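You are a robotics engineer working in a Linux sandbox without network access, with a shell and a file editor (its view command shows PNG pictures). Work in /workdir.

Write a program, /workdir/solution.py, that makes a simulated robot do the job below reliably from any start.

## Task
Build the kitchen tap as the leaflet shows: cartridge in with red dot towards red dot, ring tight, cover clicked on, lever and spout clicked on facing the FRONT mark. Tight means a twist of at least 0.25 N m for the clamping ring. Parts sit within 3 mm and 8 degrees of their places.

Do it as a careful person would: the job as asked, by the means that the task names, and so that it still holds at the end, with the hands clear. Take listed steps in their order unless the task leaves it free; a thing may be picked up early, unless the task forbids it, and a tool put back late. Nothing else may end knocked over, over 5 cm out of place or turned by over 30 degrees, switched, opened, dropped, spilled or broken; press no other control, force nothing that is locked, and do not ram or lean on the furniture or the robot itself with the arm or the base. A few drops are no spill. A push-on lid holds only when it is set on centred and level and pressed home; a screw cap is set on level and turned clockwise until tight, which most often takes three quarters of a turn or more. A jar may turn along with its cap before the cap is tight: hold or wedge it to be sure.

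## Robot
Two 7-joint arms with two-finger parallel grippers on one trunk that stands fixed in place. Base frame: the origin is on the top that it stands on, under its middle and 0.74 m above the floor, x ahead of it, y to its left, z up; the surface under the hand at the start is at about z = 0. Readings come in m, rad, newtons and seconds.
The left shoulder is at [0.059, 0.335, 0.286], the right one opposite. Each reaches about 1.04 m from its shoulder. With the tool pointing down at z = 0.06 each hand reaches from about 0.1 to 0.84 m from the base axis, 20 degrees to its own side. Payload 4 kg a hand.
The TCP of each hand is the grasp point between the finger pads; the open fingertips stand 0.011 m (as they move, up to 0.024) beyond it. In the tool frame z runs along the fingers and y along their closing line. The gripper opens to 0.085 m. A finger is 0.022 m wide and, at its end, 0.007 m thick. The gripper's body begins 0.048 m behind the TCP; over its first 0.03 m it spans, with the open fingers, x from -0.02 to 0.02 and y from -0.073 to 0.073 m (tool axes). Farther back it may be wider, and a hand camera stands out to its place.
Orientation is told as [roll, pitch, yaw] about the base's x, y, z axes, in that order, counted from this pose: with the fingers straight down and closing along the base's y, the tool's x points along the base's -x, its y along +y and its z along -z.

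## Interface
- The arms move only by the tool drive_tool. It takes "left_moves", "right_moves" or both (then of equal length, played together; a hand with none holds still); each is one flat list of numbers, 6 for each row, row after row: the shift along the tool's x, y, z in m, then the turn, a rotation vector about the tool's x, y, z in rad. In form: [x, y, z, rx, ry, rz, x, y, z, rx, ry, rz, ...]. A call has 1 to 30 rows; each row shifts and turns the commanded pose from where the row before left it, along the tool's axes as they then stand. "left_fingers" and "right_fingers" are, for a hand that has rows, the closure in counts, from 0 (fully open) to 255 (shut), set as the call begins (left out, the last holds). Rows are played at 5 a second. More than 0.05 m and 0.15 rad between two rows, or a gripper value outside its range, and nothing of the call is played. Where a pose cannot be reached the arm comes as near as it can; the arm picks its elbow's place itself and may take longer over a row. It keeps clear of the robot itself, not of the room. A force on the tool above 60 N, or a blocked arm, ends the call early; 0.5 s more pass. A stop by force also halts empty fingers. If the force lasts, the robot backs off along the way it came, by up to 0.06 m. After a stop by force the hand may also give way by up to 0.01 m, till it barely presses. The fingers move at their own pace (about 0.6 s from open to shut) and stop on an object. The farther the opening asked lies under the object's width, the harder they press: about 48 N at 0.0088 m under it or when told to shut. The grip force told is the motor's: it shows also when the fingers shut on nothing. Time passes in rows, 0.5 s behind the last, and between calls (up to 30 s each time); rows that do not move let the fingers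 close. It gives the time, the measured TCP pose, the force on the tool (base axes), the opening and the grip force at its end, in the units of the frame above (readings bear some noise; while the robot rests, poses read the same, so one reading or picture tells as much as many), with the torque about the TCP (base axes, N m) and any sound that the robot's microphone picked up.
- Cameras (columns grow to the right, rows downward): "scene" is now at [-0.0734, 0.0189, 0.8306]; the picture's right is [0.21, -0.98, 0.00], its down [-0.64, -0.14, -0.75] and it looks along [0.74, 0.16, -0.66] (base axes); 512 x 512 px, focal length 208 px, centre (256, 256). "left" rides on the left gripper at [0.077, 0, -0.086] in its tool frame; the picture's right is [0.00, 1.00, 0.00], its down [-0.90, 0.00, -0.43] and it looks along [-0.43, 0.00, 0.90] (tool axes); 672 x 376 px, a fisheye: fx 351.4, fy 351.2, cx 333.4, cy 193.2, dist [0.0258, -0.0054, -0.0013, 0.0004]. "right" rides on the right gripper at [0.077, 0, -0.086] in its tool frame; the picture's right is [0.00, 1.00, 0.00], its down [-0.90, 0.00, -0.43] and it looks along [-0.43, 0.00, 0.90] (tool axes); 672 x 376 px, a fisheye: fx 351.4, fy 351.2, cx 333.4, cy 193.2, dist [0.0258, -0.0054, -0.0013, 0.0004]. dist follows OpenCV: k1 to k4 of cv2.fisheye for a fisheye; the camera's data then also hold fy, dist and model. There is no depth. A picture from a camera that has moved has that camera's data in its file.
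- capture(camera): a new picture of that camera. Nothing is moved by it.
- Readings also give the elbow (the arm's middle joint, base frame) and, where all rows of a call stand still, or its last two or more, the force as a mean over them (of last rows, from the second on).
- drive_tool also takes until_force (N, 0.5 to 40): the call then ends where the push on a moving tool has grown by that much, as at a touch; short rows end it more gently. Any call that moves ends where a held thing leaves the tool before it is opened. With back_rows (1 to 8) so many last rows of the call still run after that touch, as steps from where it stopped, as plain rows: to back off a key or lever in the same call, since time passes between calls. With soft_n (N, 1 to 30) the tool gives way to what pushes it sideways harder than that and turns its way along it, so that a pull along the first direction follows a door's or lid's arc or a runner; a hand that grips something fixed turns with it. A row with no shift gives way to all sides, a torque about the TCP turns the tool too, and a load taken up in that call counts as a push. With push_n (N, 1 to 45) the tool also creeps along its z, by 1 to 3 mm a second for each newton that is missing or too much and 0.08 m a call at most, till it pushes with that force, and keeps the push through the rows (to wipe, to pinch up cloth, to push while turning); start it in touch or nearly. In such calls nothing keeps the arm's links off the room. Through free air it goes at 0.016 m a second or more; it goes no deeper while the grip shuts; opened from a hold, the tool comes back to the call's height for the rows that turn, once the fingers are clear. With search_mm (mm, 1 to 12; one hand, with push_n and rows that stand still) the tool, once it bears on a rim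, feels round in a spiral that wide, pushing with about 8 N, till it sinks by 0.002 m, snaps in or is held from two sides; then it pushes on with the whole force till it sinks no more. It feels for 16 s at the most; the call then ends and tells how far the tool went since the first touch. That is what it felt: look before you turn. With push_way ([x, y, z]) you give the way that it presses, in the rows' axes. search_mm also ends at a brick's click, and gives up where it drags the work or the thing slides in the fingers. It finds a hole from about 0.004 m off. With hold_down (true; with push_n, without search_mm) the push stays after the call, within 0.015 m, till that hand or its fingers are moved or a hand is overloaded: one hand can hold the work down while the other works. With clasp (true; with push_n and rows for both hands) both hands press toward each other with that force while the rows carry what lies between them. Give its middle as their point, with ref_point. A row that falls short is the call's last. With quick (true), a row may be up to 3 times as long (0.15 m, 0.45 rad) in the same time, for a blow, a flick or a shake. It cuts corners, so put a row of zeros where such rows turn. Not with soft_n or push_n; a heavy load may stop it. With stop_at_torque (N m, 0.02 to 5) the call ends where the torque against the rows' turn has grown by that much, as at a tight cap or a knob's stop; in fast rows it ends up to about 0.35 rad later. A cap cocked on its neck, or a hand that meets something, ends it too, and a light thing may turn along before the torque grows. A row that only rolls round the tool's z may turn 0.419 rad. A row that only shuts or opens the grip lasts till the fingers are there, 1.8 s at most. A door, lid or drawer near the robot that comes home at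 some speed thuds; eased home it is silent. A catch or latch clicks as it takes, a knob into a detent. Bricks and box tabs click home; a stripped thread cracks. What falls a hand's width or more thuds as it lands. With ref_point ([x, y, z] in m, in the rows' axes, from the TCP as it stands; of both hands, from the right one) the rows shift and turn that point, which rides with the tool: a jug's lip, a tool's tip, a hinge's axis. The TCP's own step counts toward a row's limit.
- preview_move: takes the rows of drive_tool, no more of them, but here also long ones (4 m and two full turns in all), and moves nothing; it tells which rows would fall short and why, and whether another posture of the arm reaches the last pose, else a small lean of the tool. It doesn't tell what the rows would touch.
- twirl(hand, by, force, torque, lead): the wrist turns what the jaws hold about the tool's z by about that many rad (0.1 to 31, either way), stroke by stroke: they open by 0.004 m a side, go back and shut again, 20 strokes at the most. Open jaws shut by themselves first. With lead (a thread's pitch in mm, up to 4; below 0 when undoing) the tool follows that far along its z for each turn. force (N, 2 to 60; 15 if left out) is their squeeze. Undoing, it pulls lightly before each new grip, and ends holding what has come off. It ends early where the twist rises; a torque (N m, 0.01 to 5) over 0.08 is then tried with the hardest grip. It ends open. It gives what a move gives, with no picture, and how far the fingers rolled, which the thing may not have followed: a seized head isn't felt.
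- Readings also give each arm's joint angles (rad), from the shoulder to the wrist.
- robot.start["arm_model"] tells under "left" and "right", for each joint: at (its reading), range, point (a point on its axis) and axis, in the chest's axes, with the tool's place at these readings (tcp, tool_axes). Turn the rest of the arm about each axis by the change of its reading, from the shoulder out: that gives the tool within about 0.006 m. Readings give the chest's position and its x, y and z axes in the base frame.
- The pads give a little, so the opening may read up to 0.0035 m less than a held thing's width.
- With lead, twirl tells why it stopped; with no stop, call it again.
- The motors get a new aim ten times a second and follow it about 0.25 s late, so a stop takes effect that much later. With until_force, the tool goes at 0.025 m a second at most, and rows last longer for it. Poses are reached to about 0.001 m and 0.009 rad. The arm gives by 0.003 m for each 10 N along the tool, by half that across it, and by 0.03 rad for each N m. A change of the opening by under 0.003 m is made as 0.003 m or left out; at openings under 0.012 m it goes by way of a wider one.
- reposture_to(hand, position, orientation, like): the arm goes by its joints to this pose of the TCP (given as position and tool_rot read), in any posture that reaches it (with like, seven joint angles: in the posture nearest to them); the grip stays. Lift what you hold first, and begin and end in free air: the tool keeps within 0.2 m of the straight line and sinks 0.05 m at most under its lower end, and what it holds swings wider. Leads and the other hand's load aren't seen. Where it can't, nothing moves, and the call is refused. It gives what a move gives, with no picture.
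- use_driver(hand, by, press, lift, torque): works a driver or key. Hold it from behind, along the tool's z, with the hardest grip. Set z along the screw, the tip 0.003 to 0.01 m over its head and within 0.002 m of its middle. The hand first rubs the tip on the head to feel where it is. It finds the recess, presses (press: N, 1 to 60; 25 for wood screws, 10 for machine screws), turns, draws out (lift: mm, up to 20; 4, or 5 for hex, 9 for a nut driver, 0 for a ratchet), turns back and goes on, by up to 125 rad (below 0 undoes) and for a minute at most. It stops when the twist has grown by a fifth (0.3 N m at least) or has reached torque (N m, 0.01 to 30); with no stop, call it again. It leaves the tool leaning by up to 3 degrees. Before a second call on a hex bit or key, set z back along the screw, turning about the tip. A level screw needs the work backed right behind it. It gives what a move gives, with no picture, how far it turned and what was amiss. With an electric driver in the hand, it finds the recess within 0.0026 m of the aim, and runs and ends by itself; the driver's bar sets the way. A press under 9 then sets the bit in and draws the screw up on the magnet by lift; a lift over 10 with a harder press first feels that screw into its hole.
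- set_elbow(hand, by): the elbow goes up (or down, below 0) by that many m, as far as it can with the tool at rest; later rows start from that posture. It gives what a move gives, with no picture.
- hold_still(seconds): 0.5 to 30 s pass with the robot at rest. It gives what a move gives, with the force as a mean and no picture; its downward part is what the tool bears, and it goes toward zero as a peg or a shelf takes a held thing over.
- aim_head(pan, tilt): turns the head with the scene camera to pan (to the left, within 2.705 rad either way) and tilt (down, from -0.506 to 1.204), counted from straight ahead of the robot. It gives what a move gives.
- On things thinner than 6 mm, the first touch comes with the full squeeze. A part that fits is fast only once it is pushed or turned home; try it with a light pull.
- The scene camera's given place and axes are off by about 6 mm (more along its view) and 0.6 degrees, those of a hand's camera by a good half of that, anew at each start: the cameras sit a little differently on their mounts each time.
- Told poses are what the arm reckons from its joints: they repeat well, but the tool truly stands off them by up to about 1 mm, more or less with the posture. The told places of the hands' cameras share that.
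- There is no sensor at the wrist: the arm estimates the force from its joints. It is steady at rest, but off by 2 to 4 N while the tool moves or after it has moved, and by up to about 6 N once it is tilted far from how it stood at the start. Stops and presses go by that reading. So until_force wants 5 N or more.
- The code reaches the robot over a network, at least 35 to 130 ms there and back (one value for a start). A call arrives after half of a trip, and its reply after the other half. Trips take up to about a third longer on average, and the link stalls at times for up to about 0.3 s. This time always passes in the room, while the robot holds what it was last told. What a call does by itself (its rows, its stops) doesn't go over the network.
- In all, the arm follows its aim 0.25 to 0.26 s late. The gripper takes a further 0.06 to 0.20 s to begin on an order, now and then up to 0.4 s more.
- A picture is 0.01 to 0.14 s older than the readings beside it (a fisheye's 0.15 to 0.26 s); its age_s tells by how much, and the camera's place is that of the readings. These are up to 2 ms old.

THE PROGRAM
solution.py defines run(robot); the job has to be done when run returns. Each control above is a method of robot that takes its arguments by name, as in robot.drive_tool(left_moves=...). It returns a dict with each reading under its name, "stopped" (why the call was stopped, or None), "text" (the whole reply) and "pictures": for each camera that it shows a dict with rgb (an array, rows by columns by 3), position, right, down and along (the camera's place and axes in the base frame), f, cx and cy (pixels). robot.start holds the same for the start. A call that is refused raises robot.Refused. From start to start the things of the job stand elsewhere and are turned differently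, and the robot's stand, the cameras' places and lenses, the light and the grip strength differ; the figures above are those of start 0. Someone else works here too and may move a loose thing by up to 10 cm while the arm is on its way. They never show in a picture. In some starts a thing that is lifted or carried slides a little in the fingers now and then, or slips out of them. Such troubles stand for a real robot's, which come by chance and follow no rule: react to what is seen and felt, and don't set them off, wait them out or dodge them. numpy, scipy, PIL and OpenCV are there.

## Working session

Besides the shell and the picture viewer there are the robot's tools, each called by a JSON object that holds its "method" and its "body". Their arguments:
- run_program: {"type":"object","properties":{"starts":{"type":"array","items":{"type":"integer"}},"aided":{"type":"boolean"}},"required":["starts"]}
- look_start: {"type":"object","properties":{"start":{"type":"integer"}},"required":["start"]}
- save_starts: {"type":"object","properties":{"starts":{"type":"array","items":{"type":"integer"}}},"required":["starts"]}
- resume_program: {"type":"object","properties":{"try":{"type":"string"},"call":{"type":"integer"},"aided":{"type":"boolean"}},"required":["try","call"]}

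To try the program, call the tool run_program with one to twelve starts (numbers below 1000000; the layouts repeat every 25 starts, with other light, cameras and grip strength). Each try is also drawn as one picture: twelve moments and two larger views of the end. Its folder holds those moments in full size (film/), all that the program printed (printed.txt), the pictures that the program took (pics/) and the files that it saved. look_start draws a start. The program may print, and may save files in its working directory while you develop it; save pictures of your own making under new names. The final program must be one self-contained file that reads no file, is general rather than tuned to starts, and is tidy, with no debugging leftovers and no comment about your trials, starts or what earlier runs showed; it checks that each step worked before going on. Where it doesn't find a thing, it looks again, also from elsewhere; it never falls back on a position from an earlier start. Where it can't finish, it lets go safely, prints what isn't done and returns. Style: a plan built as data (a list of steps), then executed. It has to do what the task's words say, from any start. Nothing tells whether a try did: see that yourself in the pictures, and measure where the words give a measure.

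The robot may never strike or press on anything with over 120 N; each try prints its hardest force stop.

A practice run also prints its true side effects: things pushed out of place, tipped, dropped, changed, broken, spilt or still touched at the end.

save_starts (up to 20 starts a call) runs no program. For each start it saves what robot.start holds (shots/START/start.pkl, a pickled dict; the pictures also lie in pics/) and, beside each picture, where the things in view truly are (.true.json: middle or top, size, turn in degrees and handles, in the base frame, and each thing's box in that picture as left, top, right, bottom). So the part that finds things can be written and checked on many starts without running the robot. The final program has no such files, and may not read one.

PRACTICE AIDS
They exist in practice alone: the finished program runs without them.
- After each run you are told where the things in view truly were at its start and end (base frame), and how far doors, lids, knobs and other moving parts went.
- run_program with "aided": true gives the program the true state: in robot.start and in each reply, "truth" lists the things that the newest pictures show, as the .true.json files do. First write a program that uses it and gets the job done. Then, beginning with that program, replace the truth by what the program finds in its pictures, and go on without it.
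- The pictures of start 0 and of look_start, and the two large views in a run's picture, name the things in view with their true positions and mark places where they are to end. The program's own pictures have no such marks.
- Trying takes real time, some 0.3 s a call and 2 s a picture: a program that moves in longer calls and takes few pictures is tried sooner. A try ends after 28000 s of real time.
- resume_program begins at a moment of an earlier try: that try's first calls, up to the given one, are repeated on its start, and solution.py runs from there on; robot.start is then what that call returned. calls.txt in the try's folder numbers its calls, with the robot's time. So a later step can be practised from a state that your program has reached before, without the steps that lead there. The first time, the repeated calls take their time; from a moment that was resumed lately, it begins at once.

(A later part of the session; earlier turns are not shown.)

```bash
cd /workdir; cat dev/src/10_geometry.py dev/src/20_things.py dev/src/25_parts.py
```

```text
"""Builds the kitchen tap: cartridge, clamping ring, cover, lever and spout.

Every thing is described by a few solids. The same description serves to find the thing in
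pictures, to keep the arms clear of it and to plan how to hold it. PLAN lists the steps.
Lengths are in metres, angles in radians; a pose is a 4 x 4 matrix.
"""
import contextlib
import functools
import itertools
from dataclasses import dataclass, field
from typing import Callable

import cv2
import numpy as np
from scipy.optimize import least_squares
from scipy.spatial.transform import Rotation

MM = 0.001
DEG = np.pi / 180
X, Y, Z = np.eye(3)


class Setback(Exception):
    """Something did not go as intended; the step may be tried again."""


# ---------------------------------------------------------------------------- poses

def unit(vectors):
    return vectors / (np.linalg.norm(vectors, axis=-1, keepdims=True) + 1e-12)


def shift(*offset):
    pose = np.eye(4)
    pose[:3, 3] = np.hstack(offset)
    return pose


def turn(axis, angle=1.0):
    pose = np.eye(4)
    pose[:3, :3] = cv2.Rodrigues(np.asarray(axis, float) * angle)[0]
    return pose


def frame(position, axes):
    pose = shift(position)
    pose[:3, :3] = axes[:3, :3]
    return pose


def inverse(pose):
    return frame(-pose[:3, 3] @ pose[:3, :3], pose.T)


def carry(pose, points):
    return np.asarray(points) @ pose[:3, :3].T + pose[:3, 3]


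def twist(pose):
    """The shift and the rotation vector of a pose, as six numbers."""
    return np.r_[pose[:3, 3], Rotation.from_matrix(pose[:3, :3]).as_rotvec()]


def untwist(numbers):
    return shift(numbers[:3]) @ turn(numbers[3:])


def apart(first, second):
    """Distance and angle between two poses."""
    step = twist(inverse(first) @ second)
    return np.linalg.norm(step[:3]), np.linalg.norm(step[3:])


def tilt(pose):
    return np.arccos(np.clip(pose[2, 2], -1, 1))


def heading(pose):
    return np.arctan2(pose[1, 0] - pose[0, 1], pose[0, 0] + pose[1, 1])


def swing(source, target):
    """The least turn that takes one direction into another."""
    axis = np.cross(source, target)
    return turn(unit(axis), np.arctan2(np.linalg.norm(axis), np.dot(source, target)))


def resting(up):
    """A turn that makes one of a thing's own directions point up."""
    return turn(X, np.pi) if up[2] < -0.999 else swing(up, Z)


def around(count):
    return np.arange(count) * 2 * np.pi / count


def spread(low, high, step):
    """Evenly spaced values between two ends, about a step apart."""
    count = max(1, int(round((high - low) / step)))
    return low + (np.arange(count) + 0.5) * (high - low) / count


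def grid(*values):
    return np.stack(np.meshgrid(*values, indexing="ij"), -1).reshape(-1, len(values))


# ---------------------------------------------------------------------------- solids
# A solid tells its distance from points and whether it hides points from an eye. It also gives
# points on its skin, and its creases and silhouette as lines: a point and a direction per row.

GRAZE = 0.15 * MM
CREASE_STEP = 0.25 * MM
NO_LINES = np.empty((0, 6))


def span_between(low, high, start, way):
    """The part of a ray, as multiples of way, that lies between two bounds."""
    way = np.where(np.abs(way) < 1e-9, 1e-9, way)
    first, second = (low - start) / way, (high - start) / way
    return np.minimum(first, second), np.maximum(first, second)


class Box:
    def __init__(self, x, y, z, colour=None):
        self.low, self.high = np.array([x, y, z], float).T * MM
        self.colour = colour

    def distance(self, points):
        beyond = np.maximum(self.low - points, points - self.high)
        return np.linalg.norm(np.maximum(beyond, 0), axis=-1) + np.minimum(beyond.max(-1), 0)

    def hides(self, points, eye):
        enter, leave = span_between(self.low + GRAZE, self.high - GRAZE, points, eye - points)
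        solid = (self.high - self.low).min() > 2 * GRAZE
        return solid & (np.maximum(enter.max(-1), 0) < np.minimum(leave.min(-1), 1))

    def sides(self, free, step):
        return grid(*[spread(low, high, step) if axis in free else (low, high)
                      for axis, (low, high) in enumerate(zip(self.low, self.high))])

    def skin(self, step):
        return np.vstack([self.sides(free, step) for free in ((0, 1), (0, 2), (1, 2))])

    def corners(self):
        return grid(*zip(self.low, self.high))

    def creases(self):
        lines = []
        for axis, way in enumerate(np.eye(3)):
            points = self.sides([axis], CREASE_STEP)
            points = points[np.lexsort(np.delete(points, axis, 1).T)]
            lines.append(np.c_[points, np.tile(way, (len(points), 1))])
        return np.vstack(lines)

    def silhouette(self, eye, step):
        return NO_LINES


class Tube:
    """An upright cylinder, hollow if it has a bore."""

    def __init__(self, radius, z, colour=None, bore=0, at=(0, 0)):
        self.radius, self.bore, self.colour = radius * MM, bore * MM, colour
        self.low, self.high = np.array(z, float) * MM
        self.at = np.array(at, float) * MM
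        self.walls = [self.radius, self.bore] if bore else [self.radius]

    def distance(self, points):
        out = np.linalg.norm(points[..., :2] - self.at, axis=-1)
        across = np.maximum(out - self.radius, self.bore - out if self.bore else -1)
        along = np.maximum(self.low - points[..., 2], points[..., 2] - self.high)
        return (np.hypot(np.maximum(across, 0), np.maximum(along, 0))
                + np.minimum(np.maximum(across, along), 0))

    def hides(self, points, eye):
        way = eye - points
        enter, leave = span_between(self.low + GRAZE, self.high - GRAZE, points[:, 2], way[:, 2])
        start, flat = points[:, :2] - self.at, way[:, :2]
        speed = (flat ** 2).sum(1) + 1e-15
        nearest = -(start * flat).sum(1) / speed
        miss = ((start + nearest[:, None] * flat) ** 2).sum(1)
        half = np.sqrt(np.maximum((self.radius - GRAZE) ** 2 - miss, 0) / speed)
        enter = np.maximum(np.maximum(enter, nearest - half), 0)
        leave = np.minimum(np.minimum(leave, nearest + half), 1)
        widest = miss + speed * np.maximum((enter - nearest) ** 2, (leave - nearest) ** 2)
        solid = self.high - self.low > 2 * GRAZE
        return solid & (enter < leave) & (widest > (self.bore + GRAZE) ** 2)

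    def rings(self, radius, heights, step):
        height, angle = grid(heights, around(max(6, int(2 * np.pi * radius / step)))).T
        cos, sin = np.cos(angle), np.sin(angle)
        return np.c_[self.at + radius * np.c_[cos, sin], height, -sin, cos, 0 * cos]

    def skin(self, step):
        walls = [self.rings(radius, spread(self.low, self.high, step), step)
                 for radius in self.walls]
        ends = [self.rings(radius, (self.low, self.high), step)
                for radius in spread(self.bore, self.radius, step)]
        return np.vstack(walls + ends)[:, :3]

    def creases(self):
        return np.vstack([self.rings(radius, (self.low, self.high), CREASE_STEP)
                          for radius in self.walls])

    def silhouette(self, eye, step):
        towards = eye[:2] - self.at
        if np.linalg.norm(towards) < 1.2 * self.radius or self.high - self.low < step:
            return NO_LINES
        aside = np.arccos(self.radius / np.linalg.norm(towards)) * np.array([-1, 1])
        angle, height = grid(np.arctan2(towards[1], towards[0]) + aside,
                             spread(self.low, self.high, step)).T
        return np.c_[self.at + self.radius * np.c_[np.cos(angle), np.sin(angle)], height,
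                     np.tile(Z, (len(height), 1))]


class Pipe:
    """A round bar along a path of straight pieces."""

    def __init__(self, radius, path, colour=None):
        self.radius, self.path, self.colour = radius * MM, np.array(path, float) * MM, colour

    def core(self, step):
        pieces = np.diff(self.path, axis=0)
        ends = np.r_[0, np.cumsum(np.linalg.norm(pieces, axis=1))]
        marks = spread(0, ends[-1], step)
        piece = np.searchsorted(ends, marks) - 1
        ways = unit(pieces)[piece]
        return self.path[piece] + ways * (marks - ends[piece])[:, None], ways

    def distance(self, points):
        offset, pieces = points[..., None, :] - self.path[:-1], np.diff(self.path, axis=0)
        part = np.clip((offset * pieces).sum(-1) / (pieces ** 2).sum(-1), 0, 1)
        return np.linalg.norm(offset - part[..., None] * pieces, axis=-1).min(-1) - self.radius

    def hides(self, points, eye):
        core = self.core(self.radius / 2)[0][1:-1] - eye
        ways, length = unit(points - eye), np.linalg.norm(points - eye, axis=1)
        along = ways @ core.T
        nearest = np.clip(along, 0, length[:, None])
        miss = (core ** 2).sum(1) - 2 * along * nearest + nearest ** 2
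        return miss.min(1) < (0.95 * self.radius) ** 2

    def skin(self, step):
        core, ways = self.core(step)
        first = unit(np.cross(ways, (1, 0.01, 0.02)))
        second = np.cross(ways, first)
        return np.vstack([core + self.radius * (first * np.cos(angle) + second * np.sin(angle))
                          for angle in around(max(6, int(2 * np.pi * self.radius / step)))])

    def creases(self):
        return NO_LINES

    def silhouette(self, eye, step):
        core, ways = self.core(step)
        towards = eye - core
        towards -= ways * (towards * ways).sum(1, keepdims=True)
        lean = np.minimum(self.radius / (np.linalg.norm(towards, axis=1, keepdims=True) + 1e-9), 1)
        aside = np.cross(ways, unit(towards)) * np.sqrt(1 - lean ** 2)
        lines = [np.c_[core + self.radius * (unit(towards) * lean + side * aside), ways]
                 for side in (-1, 1)]
        return np.vstack(lines)[np.tile(lean[:, 0] < 0.8, 2)]


class Body:
    """Solids that hold together, at a pose. A body can be a solid of another body."""

    def __init__(self, *solids, pose=np.eye(4), known=None):
        self.solids, self.pose, self.back = solids, pose, inverse(pose)
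        self.known = {} if known is None else known

    def at(self, pose):
        return Body(*self.solids, pose=pose, known=self.known)

    def recall(self, key, work):
            self.known[key] = work()

    @property
    def middle(self):
        return carry(self.pose, self.recall("middle", lambda: self.at(np.eye(4)).skin(0.01).mean(0)))

    def lines(self, local):
        return np.c_[carry(self.pose, local[:, :3]), local[:, 3:] @ self.pose[:3, :3].T]

    def distance(self, points):
        points = carry(self.back, points)
        return np.min([solid.distance(points) for solid in self.solids], axis=0)

    def hides(self, points, eye):
        points, eye = carry(self.back, points), carry(self.back, eye)
        return np.any([solid.hides(points, eye) for solid in self.solids], axis=0)

    def skin(self, step):
        return carry(self.pose, self.recall(
            step, lambda: np.vstack([solid.skin(step) for solid in self.solids])))

    def creases(self, every=1):
        return self.lines(self.recall("creases", self.true_creases)[::every])

    def true_creases(self):
        """The solids' creases, without those where two solids join flush."""
        lines = np.vstack([solid.creases() for solid in self.solids])
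        first = unit(np.cross(lines[:, 3:], np.where(np.abs(lines[:, 5:]) > 0.9, X, Z)))
        second = np.cross(lines[:, 3:], first)
        local = self.at(np.eye(4))
        filled = sum(local.distance(lines[:, :3] + GRAZE / 3 * (a * first + b * second)) < 0
                     for a, b in itertools.product((-1, 1), repeat=2))
        return lines[filled % 2 == 1]

    def silhouette(self, eye, step):
        eye = carry(self.back, eye)
        return self.lines(np.vstack([solid.silhouette(eye, step) for solid in self.solids]))

    def outline(self, eye, step):
        return np.vstack([self.creases(max(1, round(step / CREASE_STEP))),
                          self.silhouette(eye, step)])

    def patches(self, step):
        """Pairs of a colour's name and the points on the skin that bear it."""
        own = [patch for solid in self.solids for patch in (
            solid.patches(step) if isinstance(solid, Body) else [(solid.colour, solid.skin(step))])]
        return [(colour, carry(self.pose, points)) for colour, points in own if colour]

    def nearness(self, points, within):
        """Like distance, but saves the work for points farther off than asked."""
        def bounds():
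            skin = self.at(np.eye(4)).skin(0.01) / MM
            return Box(*zip(skin.min(0) - 2, skin.max(0) + 2))
        distance = self.recall("bounds", bounds).distance(carry(self.back, points))
        near = distance < within
        if near.any():
            distance[near] = self.distance(points[near])
        return distance


# ---------------------------------------------------------------------------- the things
# Sizes of solids are in millimetres. On the slab, x runs from the socket to the tap's body and
# -y points to the FRONT mark. A part's origin is the middle of its foot, with z up when fitted.

SLAB_TOP, BOARD_TOP = 36 * MM, 9 * MM
STONE_TINT = np.array([1.0, 0.98, 1.02])
BODY_AT, SOCKET_AT = (52, 20), (-48, 20)

SLAB = Body(
    Box((-104.8, 104.8), (-74.8, 74.8), (0, 34.7), "dark"),
    Box((-25.1, 25.1), (-70.1, -57.9), (35.8, 36), "label"),
    Tube(5.9, (35.8, 36), "red", at=(16, 20)),
    Tube(5.9, (35.8, 36), "blue", at=(88, 20)),
    Tube(25.9, (34, 85.2), at=BODY_AT, bore=18.2),
    Tube(19.7, (85, 93.5), "brass", at=BODY_AT, bore=18.2),
    Tube(23, (34, 39.8), at=SOCKET_AT),
    Tube(19.85, (41.9, 65.6), at=SOCKET_AT, bore=11.3))

BOARD = Body(
    Box((-95, 95), (-125, 125), (0, 8.5), "teak"),
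    Box((-45, 45), (-121.5, -110), (8.8, 9), "label"))
RAILS = Body(Box((-62, -22), (-54, -42), (9, 18)), Box((-62, -22), (-73, -67), (9, 18)))
PEGS = Body(Box((-50, -40), (50, 60), (9, 35)), Tube(15, (9, 35), at=(45, 70), bore=11))
BOARD_ROOM = Body(Box((-95, 95), (-125, 125), (0, 160)))

PAGE = shift(0, -0.095, 0.003) @ turn(X, 62 * DEG)
LEAFLET = Body(Box((-210, 210), (-96, 96), (0, 3), "grey"),
               Body(Box((-210, 210), (0, 297), (-2, 0), "grey"), pose=PAGE))
LEAFLET_ROOM = Body(Box((-228, 228), (-112, 112), (0, 12)),
                    Body(Box((-228, 228), (-10, 312), (-70, 18)), pose=PAGE))

CARTRIDGE = Body(
    Tube(17.5, (1, 41.7), "blue"),
    Tube(11.9, (41, 53.7), "grey"),
    Box((-4.8, 4.8), (-4.8, 4.8), (53, 71.3), "grey"),
    Tube(2.15, (53.8, 53.9), "red", at=(-8.35, 0)),
    Tube(2.15, (53.8, 53.9), "blue", at=(8.35, 0)),
    Tube(2, (-5, 2), at=(-9, -8)),
    Tube(2, (-5, 2), at=(9, -8)))

RING = Body(Tube(22.85, (0, 13.7), "brass", bore=20), Tube(21, (13.3, 13.7), "brass", bore=12.5))
COVER = Body(Tube(25.85, (0, 17.7), "grey", bore=23.5), Tube(24, (17.3, 17.7), "grey", bore=12.6))

LEVER = Body(
    Box((-13.1, 13.1), (-13.1, 13.1), (0, 23.1), "grey"),
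    Box((-6.2, 6.2), (-90, -12), (16.7, 22.7), "grey"),
    Box((-5.3, 5.3), (-5.3, 5.3), (-0.2, -0.1)))

QUARTER = np.linspace(0, np.pi / 2, 6)
SPOUT = Body(
    Tube(10, (0, 26), "brass"),
    Tube(14.9, (25.2, 33.7)),
    Pipe(10.4, [(0, 0, 33.7)]
         + [(0, -23.5 + 23.5 * np.cos(a), 109.5 + 23.5 * np.sin(a)) for a in QUARTER]
         + [(0, -110.5 - 15 * np.sin(a), 118 + 15 * np.cos(a)) for a in QUARTER]
         + [(0, -125.5, 108.5)]),
    Tube(11.1, (98.5, 108.5), at=(0, -125.5)))


def finger_reach(gap):
    """How far the fingertips stand beyond the TCP at an opening."""
    return np.sqrt(0.05715 ** 2 - (gap / 2 - 0.0052) ** 2) - 0.0323


def gripper(gap):
    """The hand in the tool's frame."""
    tip, half = finger_reach(gap) / MM, gap / 2 / MM
    fingers = [Box(x, sorted(side * np.array(y)), z) for side in (-1, 1) for x, y, z in (
        ((-11, 11), (half, half + 8), (tip - 37.5, tip)),
        ((-13, 13), (half + 1, half + 14), (tip - 44, tip - 19)),
        ((-20, 20), (half * 0.7, half + 27), (-60, tip - 40)),
        ((-20, 20), (0, 63 + half * 0.28), (-90, -52)))]
    return Body(*fingers, Box((-20, 20), (-40, 40), (-100, -48)))


WRIST = Body(
    Tube(38, (-150, -85)),
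    Tube(47, (-330, -150)),
    Box((20, 101), (-18, 18), (-135, -81)),
    Box((30, 84), (-50, 50), (-175, -130)))


# ---------------------------------------------------------------------------- parts and grips

@dataclass(eq=False)
class Grip:
    """A way to hold a part: the tool's pose in the part's frame and the part's width there."""
    tool: np.ndarray
    width: float
    cost: float = 0


def grip_at(point, pointing, closing, width, depth=0, cost=0):
    """The fingers point and close along two directions and end depth beyond a point (in mm)."""
    tcp = np.multiply(point, MM) + pointing * (depth * MM - finger_reach(width * MM))
    return Grip(frame(tcp, np.c_[np.cross(closing, pointing), closing, pointing]), width * MM, cost)


def level_ways(count):
    return [turn(Z, angle)[:3, 0] for angle in around(count)]


def from_above(height, closings, width, cost=0):
    return [grip_at((0, 0, height + higher), -Z, closing, width, cost=cost + 2 * higher)
            for closing in closings for higher in (0, 2)]


def aslant(point, ahead, closings, width, depths, slants=(30, 45, 60), cost=0):
    """Grips that lean away from a direction, to either side, about the closing line."""
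    return [grip_at(point, turn(closing, side * slant * DEG)[:3, :3] @ ahead, closing, width, depth,
                    cost + (max(depths) - depth) / 2)
            for closing in closings for slant in slants for side in (-1, 1) for depth in depths]


@dataclass(eq=False)
class Thing:
    name: str
    shape: Body
    room: Body = None       # what the arms keep out of, if that is more than its shape
    ups: list = (Z,)        # its own directions that may point up when it lies loose
    floors: list = (0,)     # the heights that it may lie on
    spins: int = 2          # in how many turns about its axis it looks nearly the same
    is_round: bool = False


@dataclass(eq=False)
class Part(Thing):
    floors: list = (0, BOARD_TOP, 18 * MM, SLAB_TOP)
    spins: int = 1
    board: Thing = None         # where it is laid out
    holder: np.ndarray = None   # its pose on that board, if there is a holder for it
    seat: np.ndarray = None     # its pose on the slab when it is fitted
    entry: float = 0            # how far above the seat it begins to enter
    clicks: bool = False
    grips: list = ()            # ways to hold it for fitting
    handles: list = ()          # more ways to hold it, for turning it over
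    stands: list = ()           # sets of ups to set it down with: upright first, then halfway


def seat_at(place, height):
    return shift(np.multiply((*place, height), MM))


def disc(name, shape, width, height, **more):
    """A round, flat part that goes over the cartridge."""
    closings = level_ways(24)
    return Part(name, shape, ups=[Z, -Z, X], is_round=True, board=valve_board,
                seat=seat_at(BODY_AT, 86), grips=from_above(3.5, closings[::2], width),
                handles=aslant((0, 0, height + 3), -Z, closings, width, (10, 8))
                + aslant((0, 0, -3), Z, closings, width, (10, 8)),
                stands=[[Z], closings], **more)


slab = Thing("slab", SLAB)
leaflet = Thing("leaflet", LEAFLET, LEAFLET_ROOM)
any_board = Thing("board", BOARD)
valve_board = Thing("valve parts board", Body(BOARD, RAILS))
spout_board = Thing("spout parts board", Body(BOARD, PEGS))
BOARDS = [valve_board, spout_board]

cartridge = Part(
    "cartridge", CARTRIDGE, ups=[Z, X], spins=8, board=valve_board,
    seat=seat_at(BODY_AT, 54), entry=38.5 * MM,
    grips=from_above(58, (Y, -Y), 9.6) + from_above(58, (X, -X), 9.6, cost=3),
    handles=aslant((0, 0, 26), -Z, level_ways(24), 35, (9, 5), slants=(30, 45, 60, 75)),
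    stands=[[Z], level_ways(24)])

ring = disc("clamping ring", RING, 45.7, 13.7, entry=9.5 * MM)
cover = disc("cover", COVER, 51.7, 17.7, entry=13.5 * MM, clicks=True)

lever = Part(
    "lever", LEVER, ups=[Z, unit(Z + 0.22 * Y), -Z, X, -X, -Y], board=spout_board,
    holder=shift(-0.045, 0.055, 0.018), seat=seat_at(BODY_AT, 109), entry=17 * MM, clicks=True,
    grips=from_above(6, (X, -X), 26),
    handles=aslant((0, 0, 11.5), -Z, (X, -X), 26, (6, 3), slants=range(30, 166, 15))
    + aslant((0, 0, 11.5), Y, (Z, -Z), 23, (6, 3), slants=range(30, 121, 15)),
    stands=[[Z], [-Y]])

spout = Part(
    "spout", SPOUT, ups=[Z, X, -X], board=spout_board,
    holder=shift(0.045, 0.07, 0.009) @ turn(X, 3 * DEG),
    seat=seat_at(SOCKET_AT, 41), entry=24.5 * MM, clicks=True,
    grips=from_above(76, [X], 20.8) + from_above(76, [-X], 20.8, cost=3)
    + aslant((0, 0, 75), -Z, (Y, -Y), 20.8, (4, 2), slants=(40, 50, 60), cost=12),
    handles=aslant((0, 0, 95), -Z, (Y, -Y), 20.8, (7,), slants=(90,)),
    stands=[[X, -X]])

PARTS = [cartridge, ring, cover, lever, spout]
```

```bash
cd /workdir; cat dev/src/30_vision.py
```

```text
# ---------------------------------------------------------------------------- pictures

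def ramp(values, low, high):
    return np.clip((values - low) / (high - low), 0, 1)


def likeness(colour, rgb):
    """How much white-balanced pixels look like a named colour, from 0 to 1."""
    red, green, blue = np.moveaxis(np.log(rgb + 6), -1, 0)
    warm, ruddy = red - blue, red - green
    if colour == "blue":
        return ramp(-warm, 0.25, 0.6)
    if colour == "red":
        return ramp(ruddy, 0.4, 0.75) * ramp(green - blue, 0.45, 0.25)
    if colour == "brass":
        return ramp(green - blue, 0.35, 0.6)
    if colour == "teak":
        return ramp(ruddy, 0.13, 0.19) * ramp(green - blue, 0.45, 0.33)
    if colour == "label":
        return ramp(green, 4.5, 4.9) * ramp(ruddy, 0.2, 0.1)
    neutral = ramp(np.hypot(warm, ruddy), 0.32, 0.18)
    return neutral * ramp(green, 5.1, 4.8) if colour == "dark" else neutral


@dataclass
class Camera:
    """What has been learnt about a camera: its true seat on the mount and its colour cast."""
    mount: np.ndarray = field(default_factory=lambda: np.eye(4))
    balance: np.ndarray = field(default_factory=lambda: np.ones(3, np.float32))
    calibrated: bool = False


class View:
    """One picture, with the camera's place and the robot's parts that block its sight."""

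    def __init__(self, picture, camera, blinds):
        self.picture, self.camera, self.blinds = picture, camera, blinds
        left, _, right = np.linalg.svd(np.array([picture[k] for k in ("right", "down", "along")]).T)
        self.told = frame(picture["position"], left @ right)
        self.focal = np.array([picture["f"], picture.get("fy", picture["f"])])
        self.middle = np.array([picture["cx"], picture["cy"]])
        self.lens = picture.get("dist")
        self.image = cv2.GaussianBlur(np.asarray(picture["rgb"], np.float32), (0, 0), 0.6)
        self.size = np.array(self.image.shape[1::-1])

    @property
    def pose(self):
        return self.told @ self.camera.mount

    @property
    def eye(self):
        return self.pose[:3, 3]

    def bulge(self, angle):
        return np.polyval([*self.lens[::-1], 1], angle ** 2)

    def project(self, points):
        local = carry(inverse(self.pose), points)
        if self.lens is None:
            scale = 1 / np.maximum(local[..., 2], 1e-6)
        else:
            out = np.hypot(local[..., 0], local[..., 1]) + 1e-12
            angle = np.arctan2(out, local[..., 2])
            scale = angle * self.bulge(angle) / out
        return local[..., :2] * scale[..., None] * self.focal + self.middle

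    def on_level(self, pixels, height):
        """Where the rays of fisheye pixels meet a level plane."""
        flat = (pixels - self.middle) / self.focal
        angle = out = np.linalg.norm(flat, axis=-1, keepdims=True)
        for _ in range(4):
            angle = out / self.bulge(angle)
        rays = np.c_[unit(flat) * np.sin(angle), np.cos(angle)] @ self.pose[:3, :3].T
        return self.eye + rays * (height - self.eye[2]) / rays[:, 2:]

    def sample(self, pixels):
        maps = pixels.reshape(len(pixels), -1, 2).astype(np.float32)
        rgb = cv2.remap(self.image, maps, None, cv2.INTER_LINEAR, borderMode=cv2.BORDER_REPLICATE)
        return rgb.reshape(*pixels.shape[:-1], 3) * self.camera.balance

    def colours(self, points):
        return self.sample(self.project(points))

    def sees(self, points, bodies=()):
        pixels = self.project(points)
        seen = ((pixels > 4) & (pixels < self.size - 5)).all(-1)
        for body in (*bodies, *self.blinds):
            seen[seen] = ~body.hides(points[seen], self.eye)
        return seen

    def pixel_size(self, point):
        return np.linalg.norm(point - self.eye) / self.focal[0]

    def trace(self, lines, reach):
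        """Finds the picture's edge beside each outline point.

        Gives the pixels' direction across the outline, how far off the edge lies, and how
        clear it is from 0 to 1.
        """
        pixels = self.project(lines[:, :3])
        along = unit(self.project(lines[:, :3] + 1e-4 * lines[:, 3:]) - pixels)
        across = along[:, ::-1] * (1, -1)
        steps = np.arange(-reach - 1, reach + 1.1, 0.5)
        strip = self.sample(pixels[:, None, None] + across[:, None, None] * steps[:, None, None]
                            + along[:, None, None] * np.array([[-1.5], [0], [1.5]]))
        profile = strip.mean(2)
        slope = np.linalg.norm(profile[:, 2:] - profile[:, :-2], axis=-1)
        askew = np.linalg.norm(strip[:, 2:-2, 2] - strip[:, 2:-2, 0], axis=-1) / 3
        before, here, after = slope[:, :-2], slope[:, 1:-1], slope[:, 2:]
        clear = (here >= before) * (here > after) * here ** 2 / (here ** 2 + 4 * askew ** 2 + 16)
        merit = clear * here ** 0.3 * np.exp(-(steps[2:-2] / reach) ** 2)
        best = np.arange(len(lines)), merit.argmax(1)
        finer = (after - before)[best] / np.maximum((2 * here - before - after)[best], 1e-3) / 4
        return across, steps[2:-2][best[1]] + np.clip(finer, -0.25, 0.25), clear[best]


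def level_grid(centre, count, cell, height):
    steps = np.arange(-count, count + 1) * cell
    return grid(centre[0] + steps, centre[1] + steps, [height]).reshape(len(steps), -1, 3)


class Sight:
    """Pictures of one place, and the known bodies that stand in them."""

    def __init__(self, views, known=()):
        self.views, self.known = views, known
        self.explained = {}

    def shows(self, view, points, body=None):
        """Which points a view sees past the known bodies and past the body that they lie on."""
        seen = view.sees(points, [body] if body else [])
        seen[seen] = view.sees(points[seen] + 3 * MM * unit(view.eye - points[seen]), self.known)
        return seen

    def outline(self, view, body, spacing=3):
        lines = body.outline(view.eye, spacing * view.pixel_size(body.middle))
        return lines[self.shows(view, lines[:, :3], body)]

    def explains(self, view, points):
        """Which points fall on the outline of a known body."""
        if view not in self.explained:
            mask = np.zeros(view.size, np.uint8)
            for body in self.known:
                mask[tuple(np.rint(view.project(self.outline(view, body, 2)[:, :3])).astype(int).T)] = 1
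            self.explained[view] = cv2.dilate(mask, None) > 0
        return self.explained[view][tuple(np.rint(view.project(points)).astype(int).T)]

    def fit(self, body, give, pivot=None, reaches=(7, 5, 3, 2, 1.5)):
        """Moves a body until its outline lies on the pictures' edges.

        give says how readily it shifts along and turns about the axes of the pivot's frame.
        """
        pivot = shift(body.middle) if pivot is None else pivot
        give = np.multiply(give, [MM] * 3 + [DEG] * 3)
        nudges = 1e-5 * np.vstack([0 * X, pivot[:3, :3].T])[:, None]
        moved, placed = np.zeros(6), body
        for reach in reaches:
            slopes, offsets, weights = [], [], []
            for view in self.views:
                lines = self.outline(view, placed)
                if len(lines) < 5:
                    continue
                across, offset, clear = view.trace(lines, reach)
                pixels = view.project(lines[:, :3] + nudges)
                pull = ((pixels[1:] - pixels[0]) * across).sum(-1).T / 1e-5
                arm = carry(inverse(pivot), lines[:, :3]) - moved[:3]
                slopes.append(np.c_[pull, np.cross(arm, pull)] * give)
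                offsets.append(offset)
                weights.append(clear)
            if not slopes:
                break
            slope, offset, weight = np.vstack(slopes), np.hstack(offsets), np.hstack(weights)
            step = np.zeros(6)
            for scale in (1.0, 0.5, 0.35, 0.3, 0.3):
                trusted = slope.T * weight / reach / (1 + ((offset - slope @ step) / (scale * reach)) ** 2)
                step = np.linalg.solve(trusted @ slope + np.eye(6), trusted @ offset - moved / give)
            step *= give
            moved = twist(frame(moved[:3] + step[:3], turn(step[3:]) @ turn(moved[3:])))
            placed = body.at(pivot @ untwist(moved) @ inverse(pivot) @ body.pose)
        return placed

    def support(self, body):
        """How well edges and colours in the pictures bear a body out, from 0 to 1."""
        edges, shades = [np.zeros(30)], {}
        for view in self.views:
            lines = self.outline(view, body)
            lines = lines[~self.explains(view, lines[:, :3])]
            if not len(lines):
                continue
            _, offset, clear = view.trace(lines, 2)
            edges.append(clear * np.exp(-(offset / 1.1) ** 2))
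            for index, (colour, points) in enumerate(body.patches(6 * view.pixel_size(body.middle))):
                points = points[self.shows(view, points, body)]
                if len(points):
                    shades.setdefault(index, []).append(likeness(colour, view.colours(points)))
        shade = np.mean([np.hstack(values).mean() for values in shades.values()]) if shades else 1
        return np.hstack(edges).mean() * (0.3 + 0.7 * shade)

    def best_fit(self, bodies, give, pivot=None):
        return max((self.fit(body, give, pivot) for body in bodies), key=self.support)


class Field:
    """Level slices through pictures of a square of the table, to sweep shapes across."""

    DIRECTIONS = 8
    SLICE = 4 * MM

    def __init__(self, sight, centre, half, cell):
        self.sight, self.centre, self.cell = sight, centre, cell
        self.count = int(half / cell)
        self.slices, self.charts = {}, {}

    def slice(self, level):
        """For each view: its colours on a level, their gradients' moments and where it sees."""
        if level not in self.slices:
            points = level_grid(self.centre, self.count, self.cell, level * self.SLICE)
            self.slices[level] = []
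            for view in self.sight.views:
                rgb = view.colours(points)
                dx, dy = np.gradient(cv2.GaussianBlur(rgb, (0, 0), 0.6), axis=(0, 1))
                moments = cv2.GaussianBlur(np.dstack([(dx * dx).sum(-1), 2 * (dx * dy).sum(-1),
                                                      (dy * dy).sum(-1)]), (0, 0), 0.9)
                coarse = points[::4, ::4]
                seen = self.sight.shows(view, coarse.reshape(-1, 3)).reshape(coarse.shape[:2])
                seen = cv2.erode(cv2.resize(seen.astype(np.float32), rgb.shape[:2]), None)
                self.slices[level].append((rgb, moments, seen))
        return self.slices[level]

    def chart(self, level, feature):
        """How strongly a colour, or an edge of a numbered direction, shows on a level."""
        def respond(rgb, moments):
            if isinstance(feature, str):
                return 0.6 * likeness(feature, rgb)
            cos, sin = np.cos(feature * np.pi / self.DIRECTIONS), np.sin(feature * np.pi / self.DIRECTIONS)
            across = np.maximum(moments @ np.float32([sin * sin, -cos * sin, cos * cos]), 0)
            along = np.maximum(moments @ np.float32([cos * cos, cos * sin, sin * sin]), 0)
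            return cv2.GaussianBlur(across / (across + 5 * along + 60), (0, 0), 0.6)

        if (level, feature) not in self.charts:
            shown = sum(respond(rgb, moments) * seen for rgb, moments, seen in self.slice(level))
            seen = sum(seen for _, _, seen in self.slice(level))
            self.charts[level, feature] = np.float32(shown / (seen + 0.5))
        return self.charts[level, feature]

    def score(self, points, features):
        """The mean response at the points, for every shift of them across the field."""
        size = 2 * self.count + 1
        total = np.zeros((size, size), np.float32)
        cells = np.rint(points / (self.cell, self.cell, self.SLICE)).astype(int).tolist()
        for (i, j, level), feature in zip(cells, features):
            total[max(0, -i):size - max(0, i), max(0, -j):size - max(0, j)] += self.chart(
                level, feature)[max(0, i):size - max(0, -i), max(0, j):size - max(0, -j)]
        return total / len(points)

    def sweep(self, shape, rest, floors, is_round, keep=5):
        """The likeliest places of a shape that lies in one way on one of the floors."""
        skin = shape.at(rest).skin(0.004)
        middle = (skin.min(0) + skin.max(0)) / 2
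        body = shape.at(shift(-middle[:2], -skin[:, 2].min()) @ rest)
        radius = np.linalg.norm(skin[:, :2] - middle[:2], axis=1).max()
        sky = np.array([0.3, 0.2, 10])
        lines = body.outline(sky, self.cell)
        lines = lines[~body.hides(lines[:, :3], sky) & (np.abs(lines[:, 5]) < 0.5)]
        lines = lines[::len(lines) // 70 + 1]
        patches = [(colour, points[~body.hides(points, sky)]) for colour, points in body.patches(self.cell)]
        shades = [(colour, point) for colour, points in patches for point in points]
        shades = shades[::len(shades) // 35 + 1]
        points = np.vstack([lines[:, :3]] + [point for _, point in shades])
        peaks = []
        yaws = [0] if is_round else spread(0, 2 * np.pi, 2.2 * self.cell / radius)
        for floor, yaw in itertools.product(floors, yaws):
            bins = np.rint((np.arctan2(lines[:, 4], lines[:, 3]) + yaw) / np.pi * self.DIRECTIONS)
            features = (bins.astype(int) % self.DIRECTIONS).tolist() + [colour for colour, _ in shades]
            total = self.score(carry(shift(0, 0, floor) @ turn(Z, yaw), points), features)
            for _ in range(keep):
                _, best, _, (j, i) = cv2.minMaxLoc(total)
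                cv2.circle(total, (j, i), int(radius / 2 / self.cell), 0, -1)
                place = self.centre[:2] + (np.array([i, j]) - self.count) * self.cell
                peaks.append((best, shift(place, floor) @ turn(Z, yaw)))
        found = []
        for best, pose in sorted(peaks, key=lambda peak: -peak[0]):
            if all(distance > radius / 2 or angle > 1
                   for distance, angle in (apart(pose, other) for _, other in found)):
                found.append((best, pose))
            if len(found) == keep:
                break
        return [shape.at(pose @ body.pose) for _, pose in found]


def balance_colours(views, stone):
    """Takes a camera's colour cast from the slab's grey stone."""
    camera = views[0].camera
    points = carry(stone.pose, grid(spread(-0.09, 0.09, 0.004), spread(-0.05, 0.06, 0.004), [SLAB_TOP]))
    colours = np.vstack([view.colours(points)[view.sees(points, [stone])] for view in views])
    if len(colours):
        grey = np.median(colours, axis=0) / camera.balance
        camera.balance = np.float32(grey.mean() / grey * STONE_TINT)


def calibrate(views, stone):
    """Finds a hand camera's true seat from the slab's speckles; tells whether the pictures agreed."""
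    camera, sift = views[0].camera, cv2.SIFT_create(contrastThreshold=0.02)
    cell, count = 0.5 * MM, 260
    points = level_grid(stone.pose[:3, 3], count, cell, SLAB_TOP)
    on_top = (np.abs(carry(stone.back, points)[..., :2]) < (0.098, 0.068)).all(-1)
    marks = []
    for view in views:
        grey = np.uint8(np.minimum(view.colours(points).mean(-1), 255))
        keys, looks = sift.detectAndCompute(grey, np.uint8(on_top))
        if len(keys) < 20:
            continue
        cells = np.array([key.pt[::-1] for key in keys]) - 0.25
        places = points[0, 0] + np.c_[cells * cell, np.zeros(len(cells))]
        seen = view.sees(places + 2 * MM * Z, [stone])
        if seen.sum() >= 20:
            marks.append((view, places[seen], looks[seen]))
    pairs = []
    for (one, here, one_looks), (other, there, other_looks) in itertools.combinations(marks, 2):
        matches = [(best.queryIdx, best.trainIdx)
                   for best, second in cv2.BFMatcher().knnMatch(one_looks, other_looks, k=2)
                   if best.distance < 0.75 * second.distance
                   and np.linalg.norm(here[best.queryIdx] - there[best.trainIdx]) < 0.015]
        if len(matches) >= 8:
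            first, second = np.transpose(matches)
            pairs.append((one, one.project(here[first]), other, other.project(there[second])))
    if len(pairs) < len(views):
        return False
    doubt = np.r_[[4 * MM] * 3, [0.5 * DEG] * 3, MM]

    def misfit(errors):
        camera.mount = untwist(errors[:6] * doubt[:6])
        height = SLAB_TOP + errors[6] * doubt[6]
        gaps = [(one.on_level(here, height) - other.on_level(there, height))[:, :2].ravel()
                / np.sqrt(len(here) / 20 + 1) for one, here, other, there in pairs]
        return np.r_[np.hstack(gaps) / (0.5 * MM), errors / 2]

    errors = least_squares(misfit, np.zeros(7), loss="soft_l1").x
    errors = least_squares(misfit, errors, loss="cauchy").x
    camera.calibrated = np.median(np.abs(misfit(errors))) < 0.5
    return camera.calibrated
```

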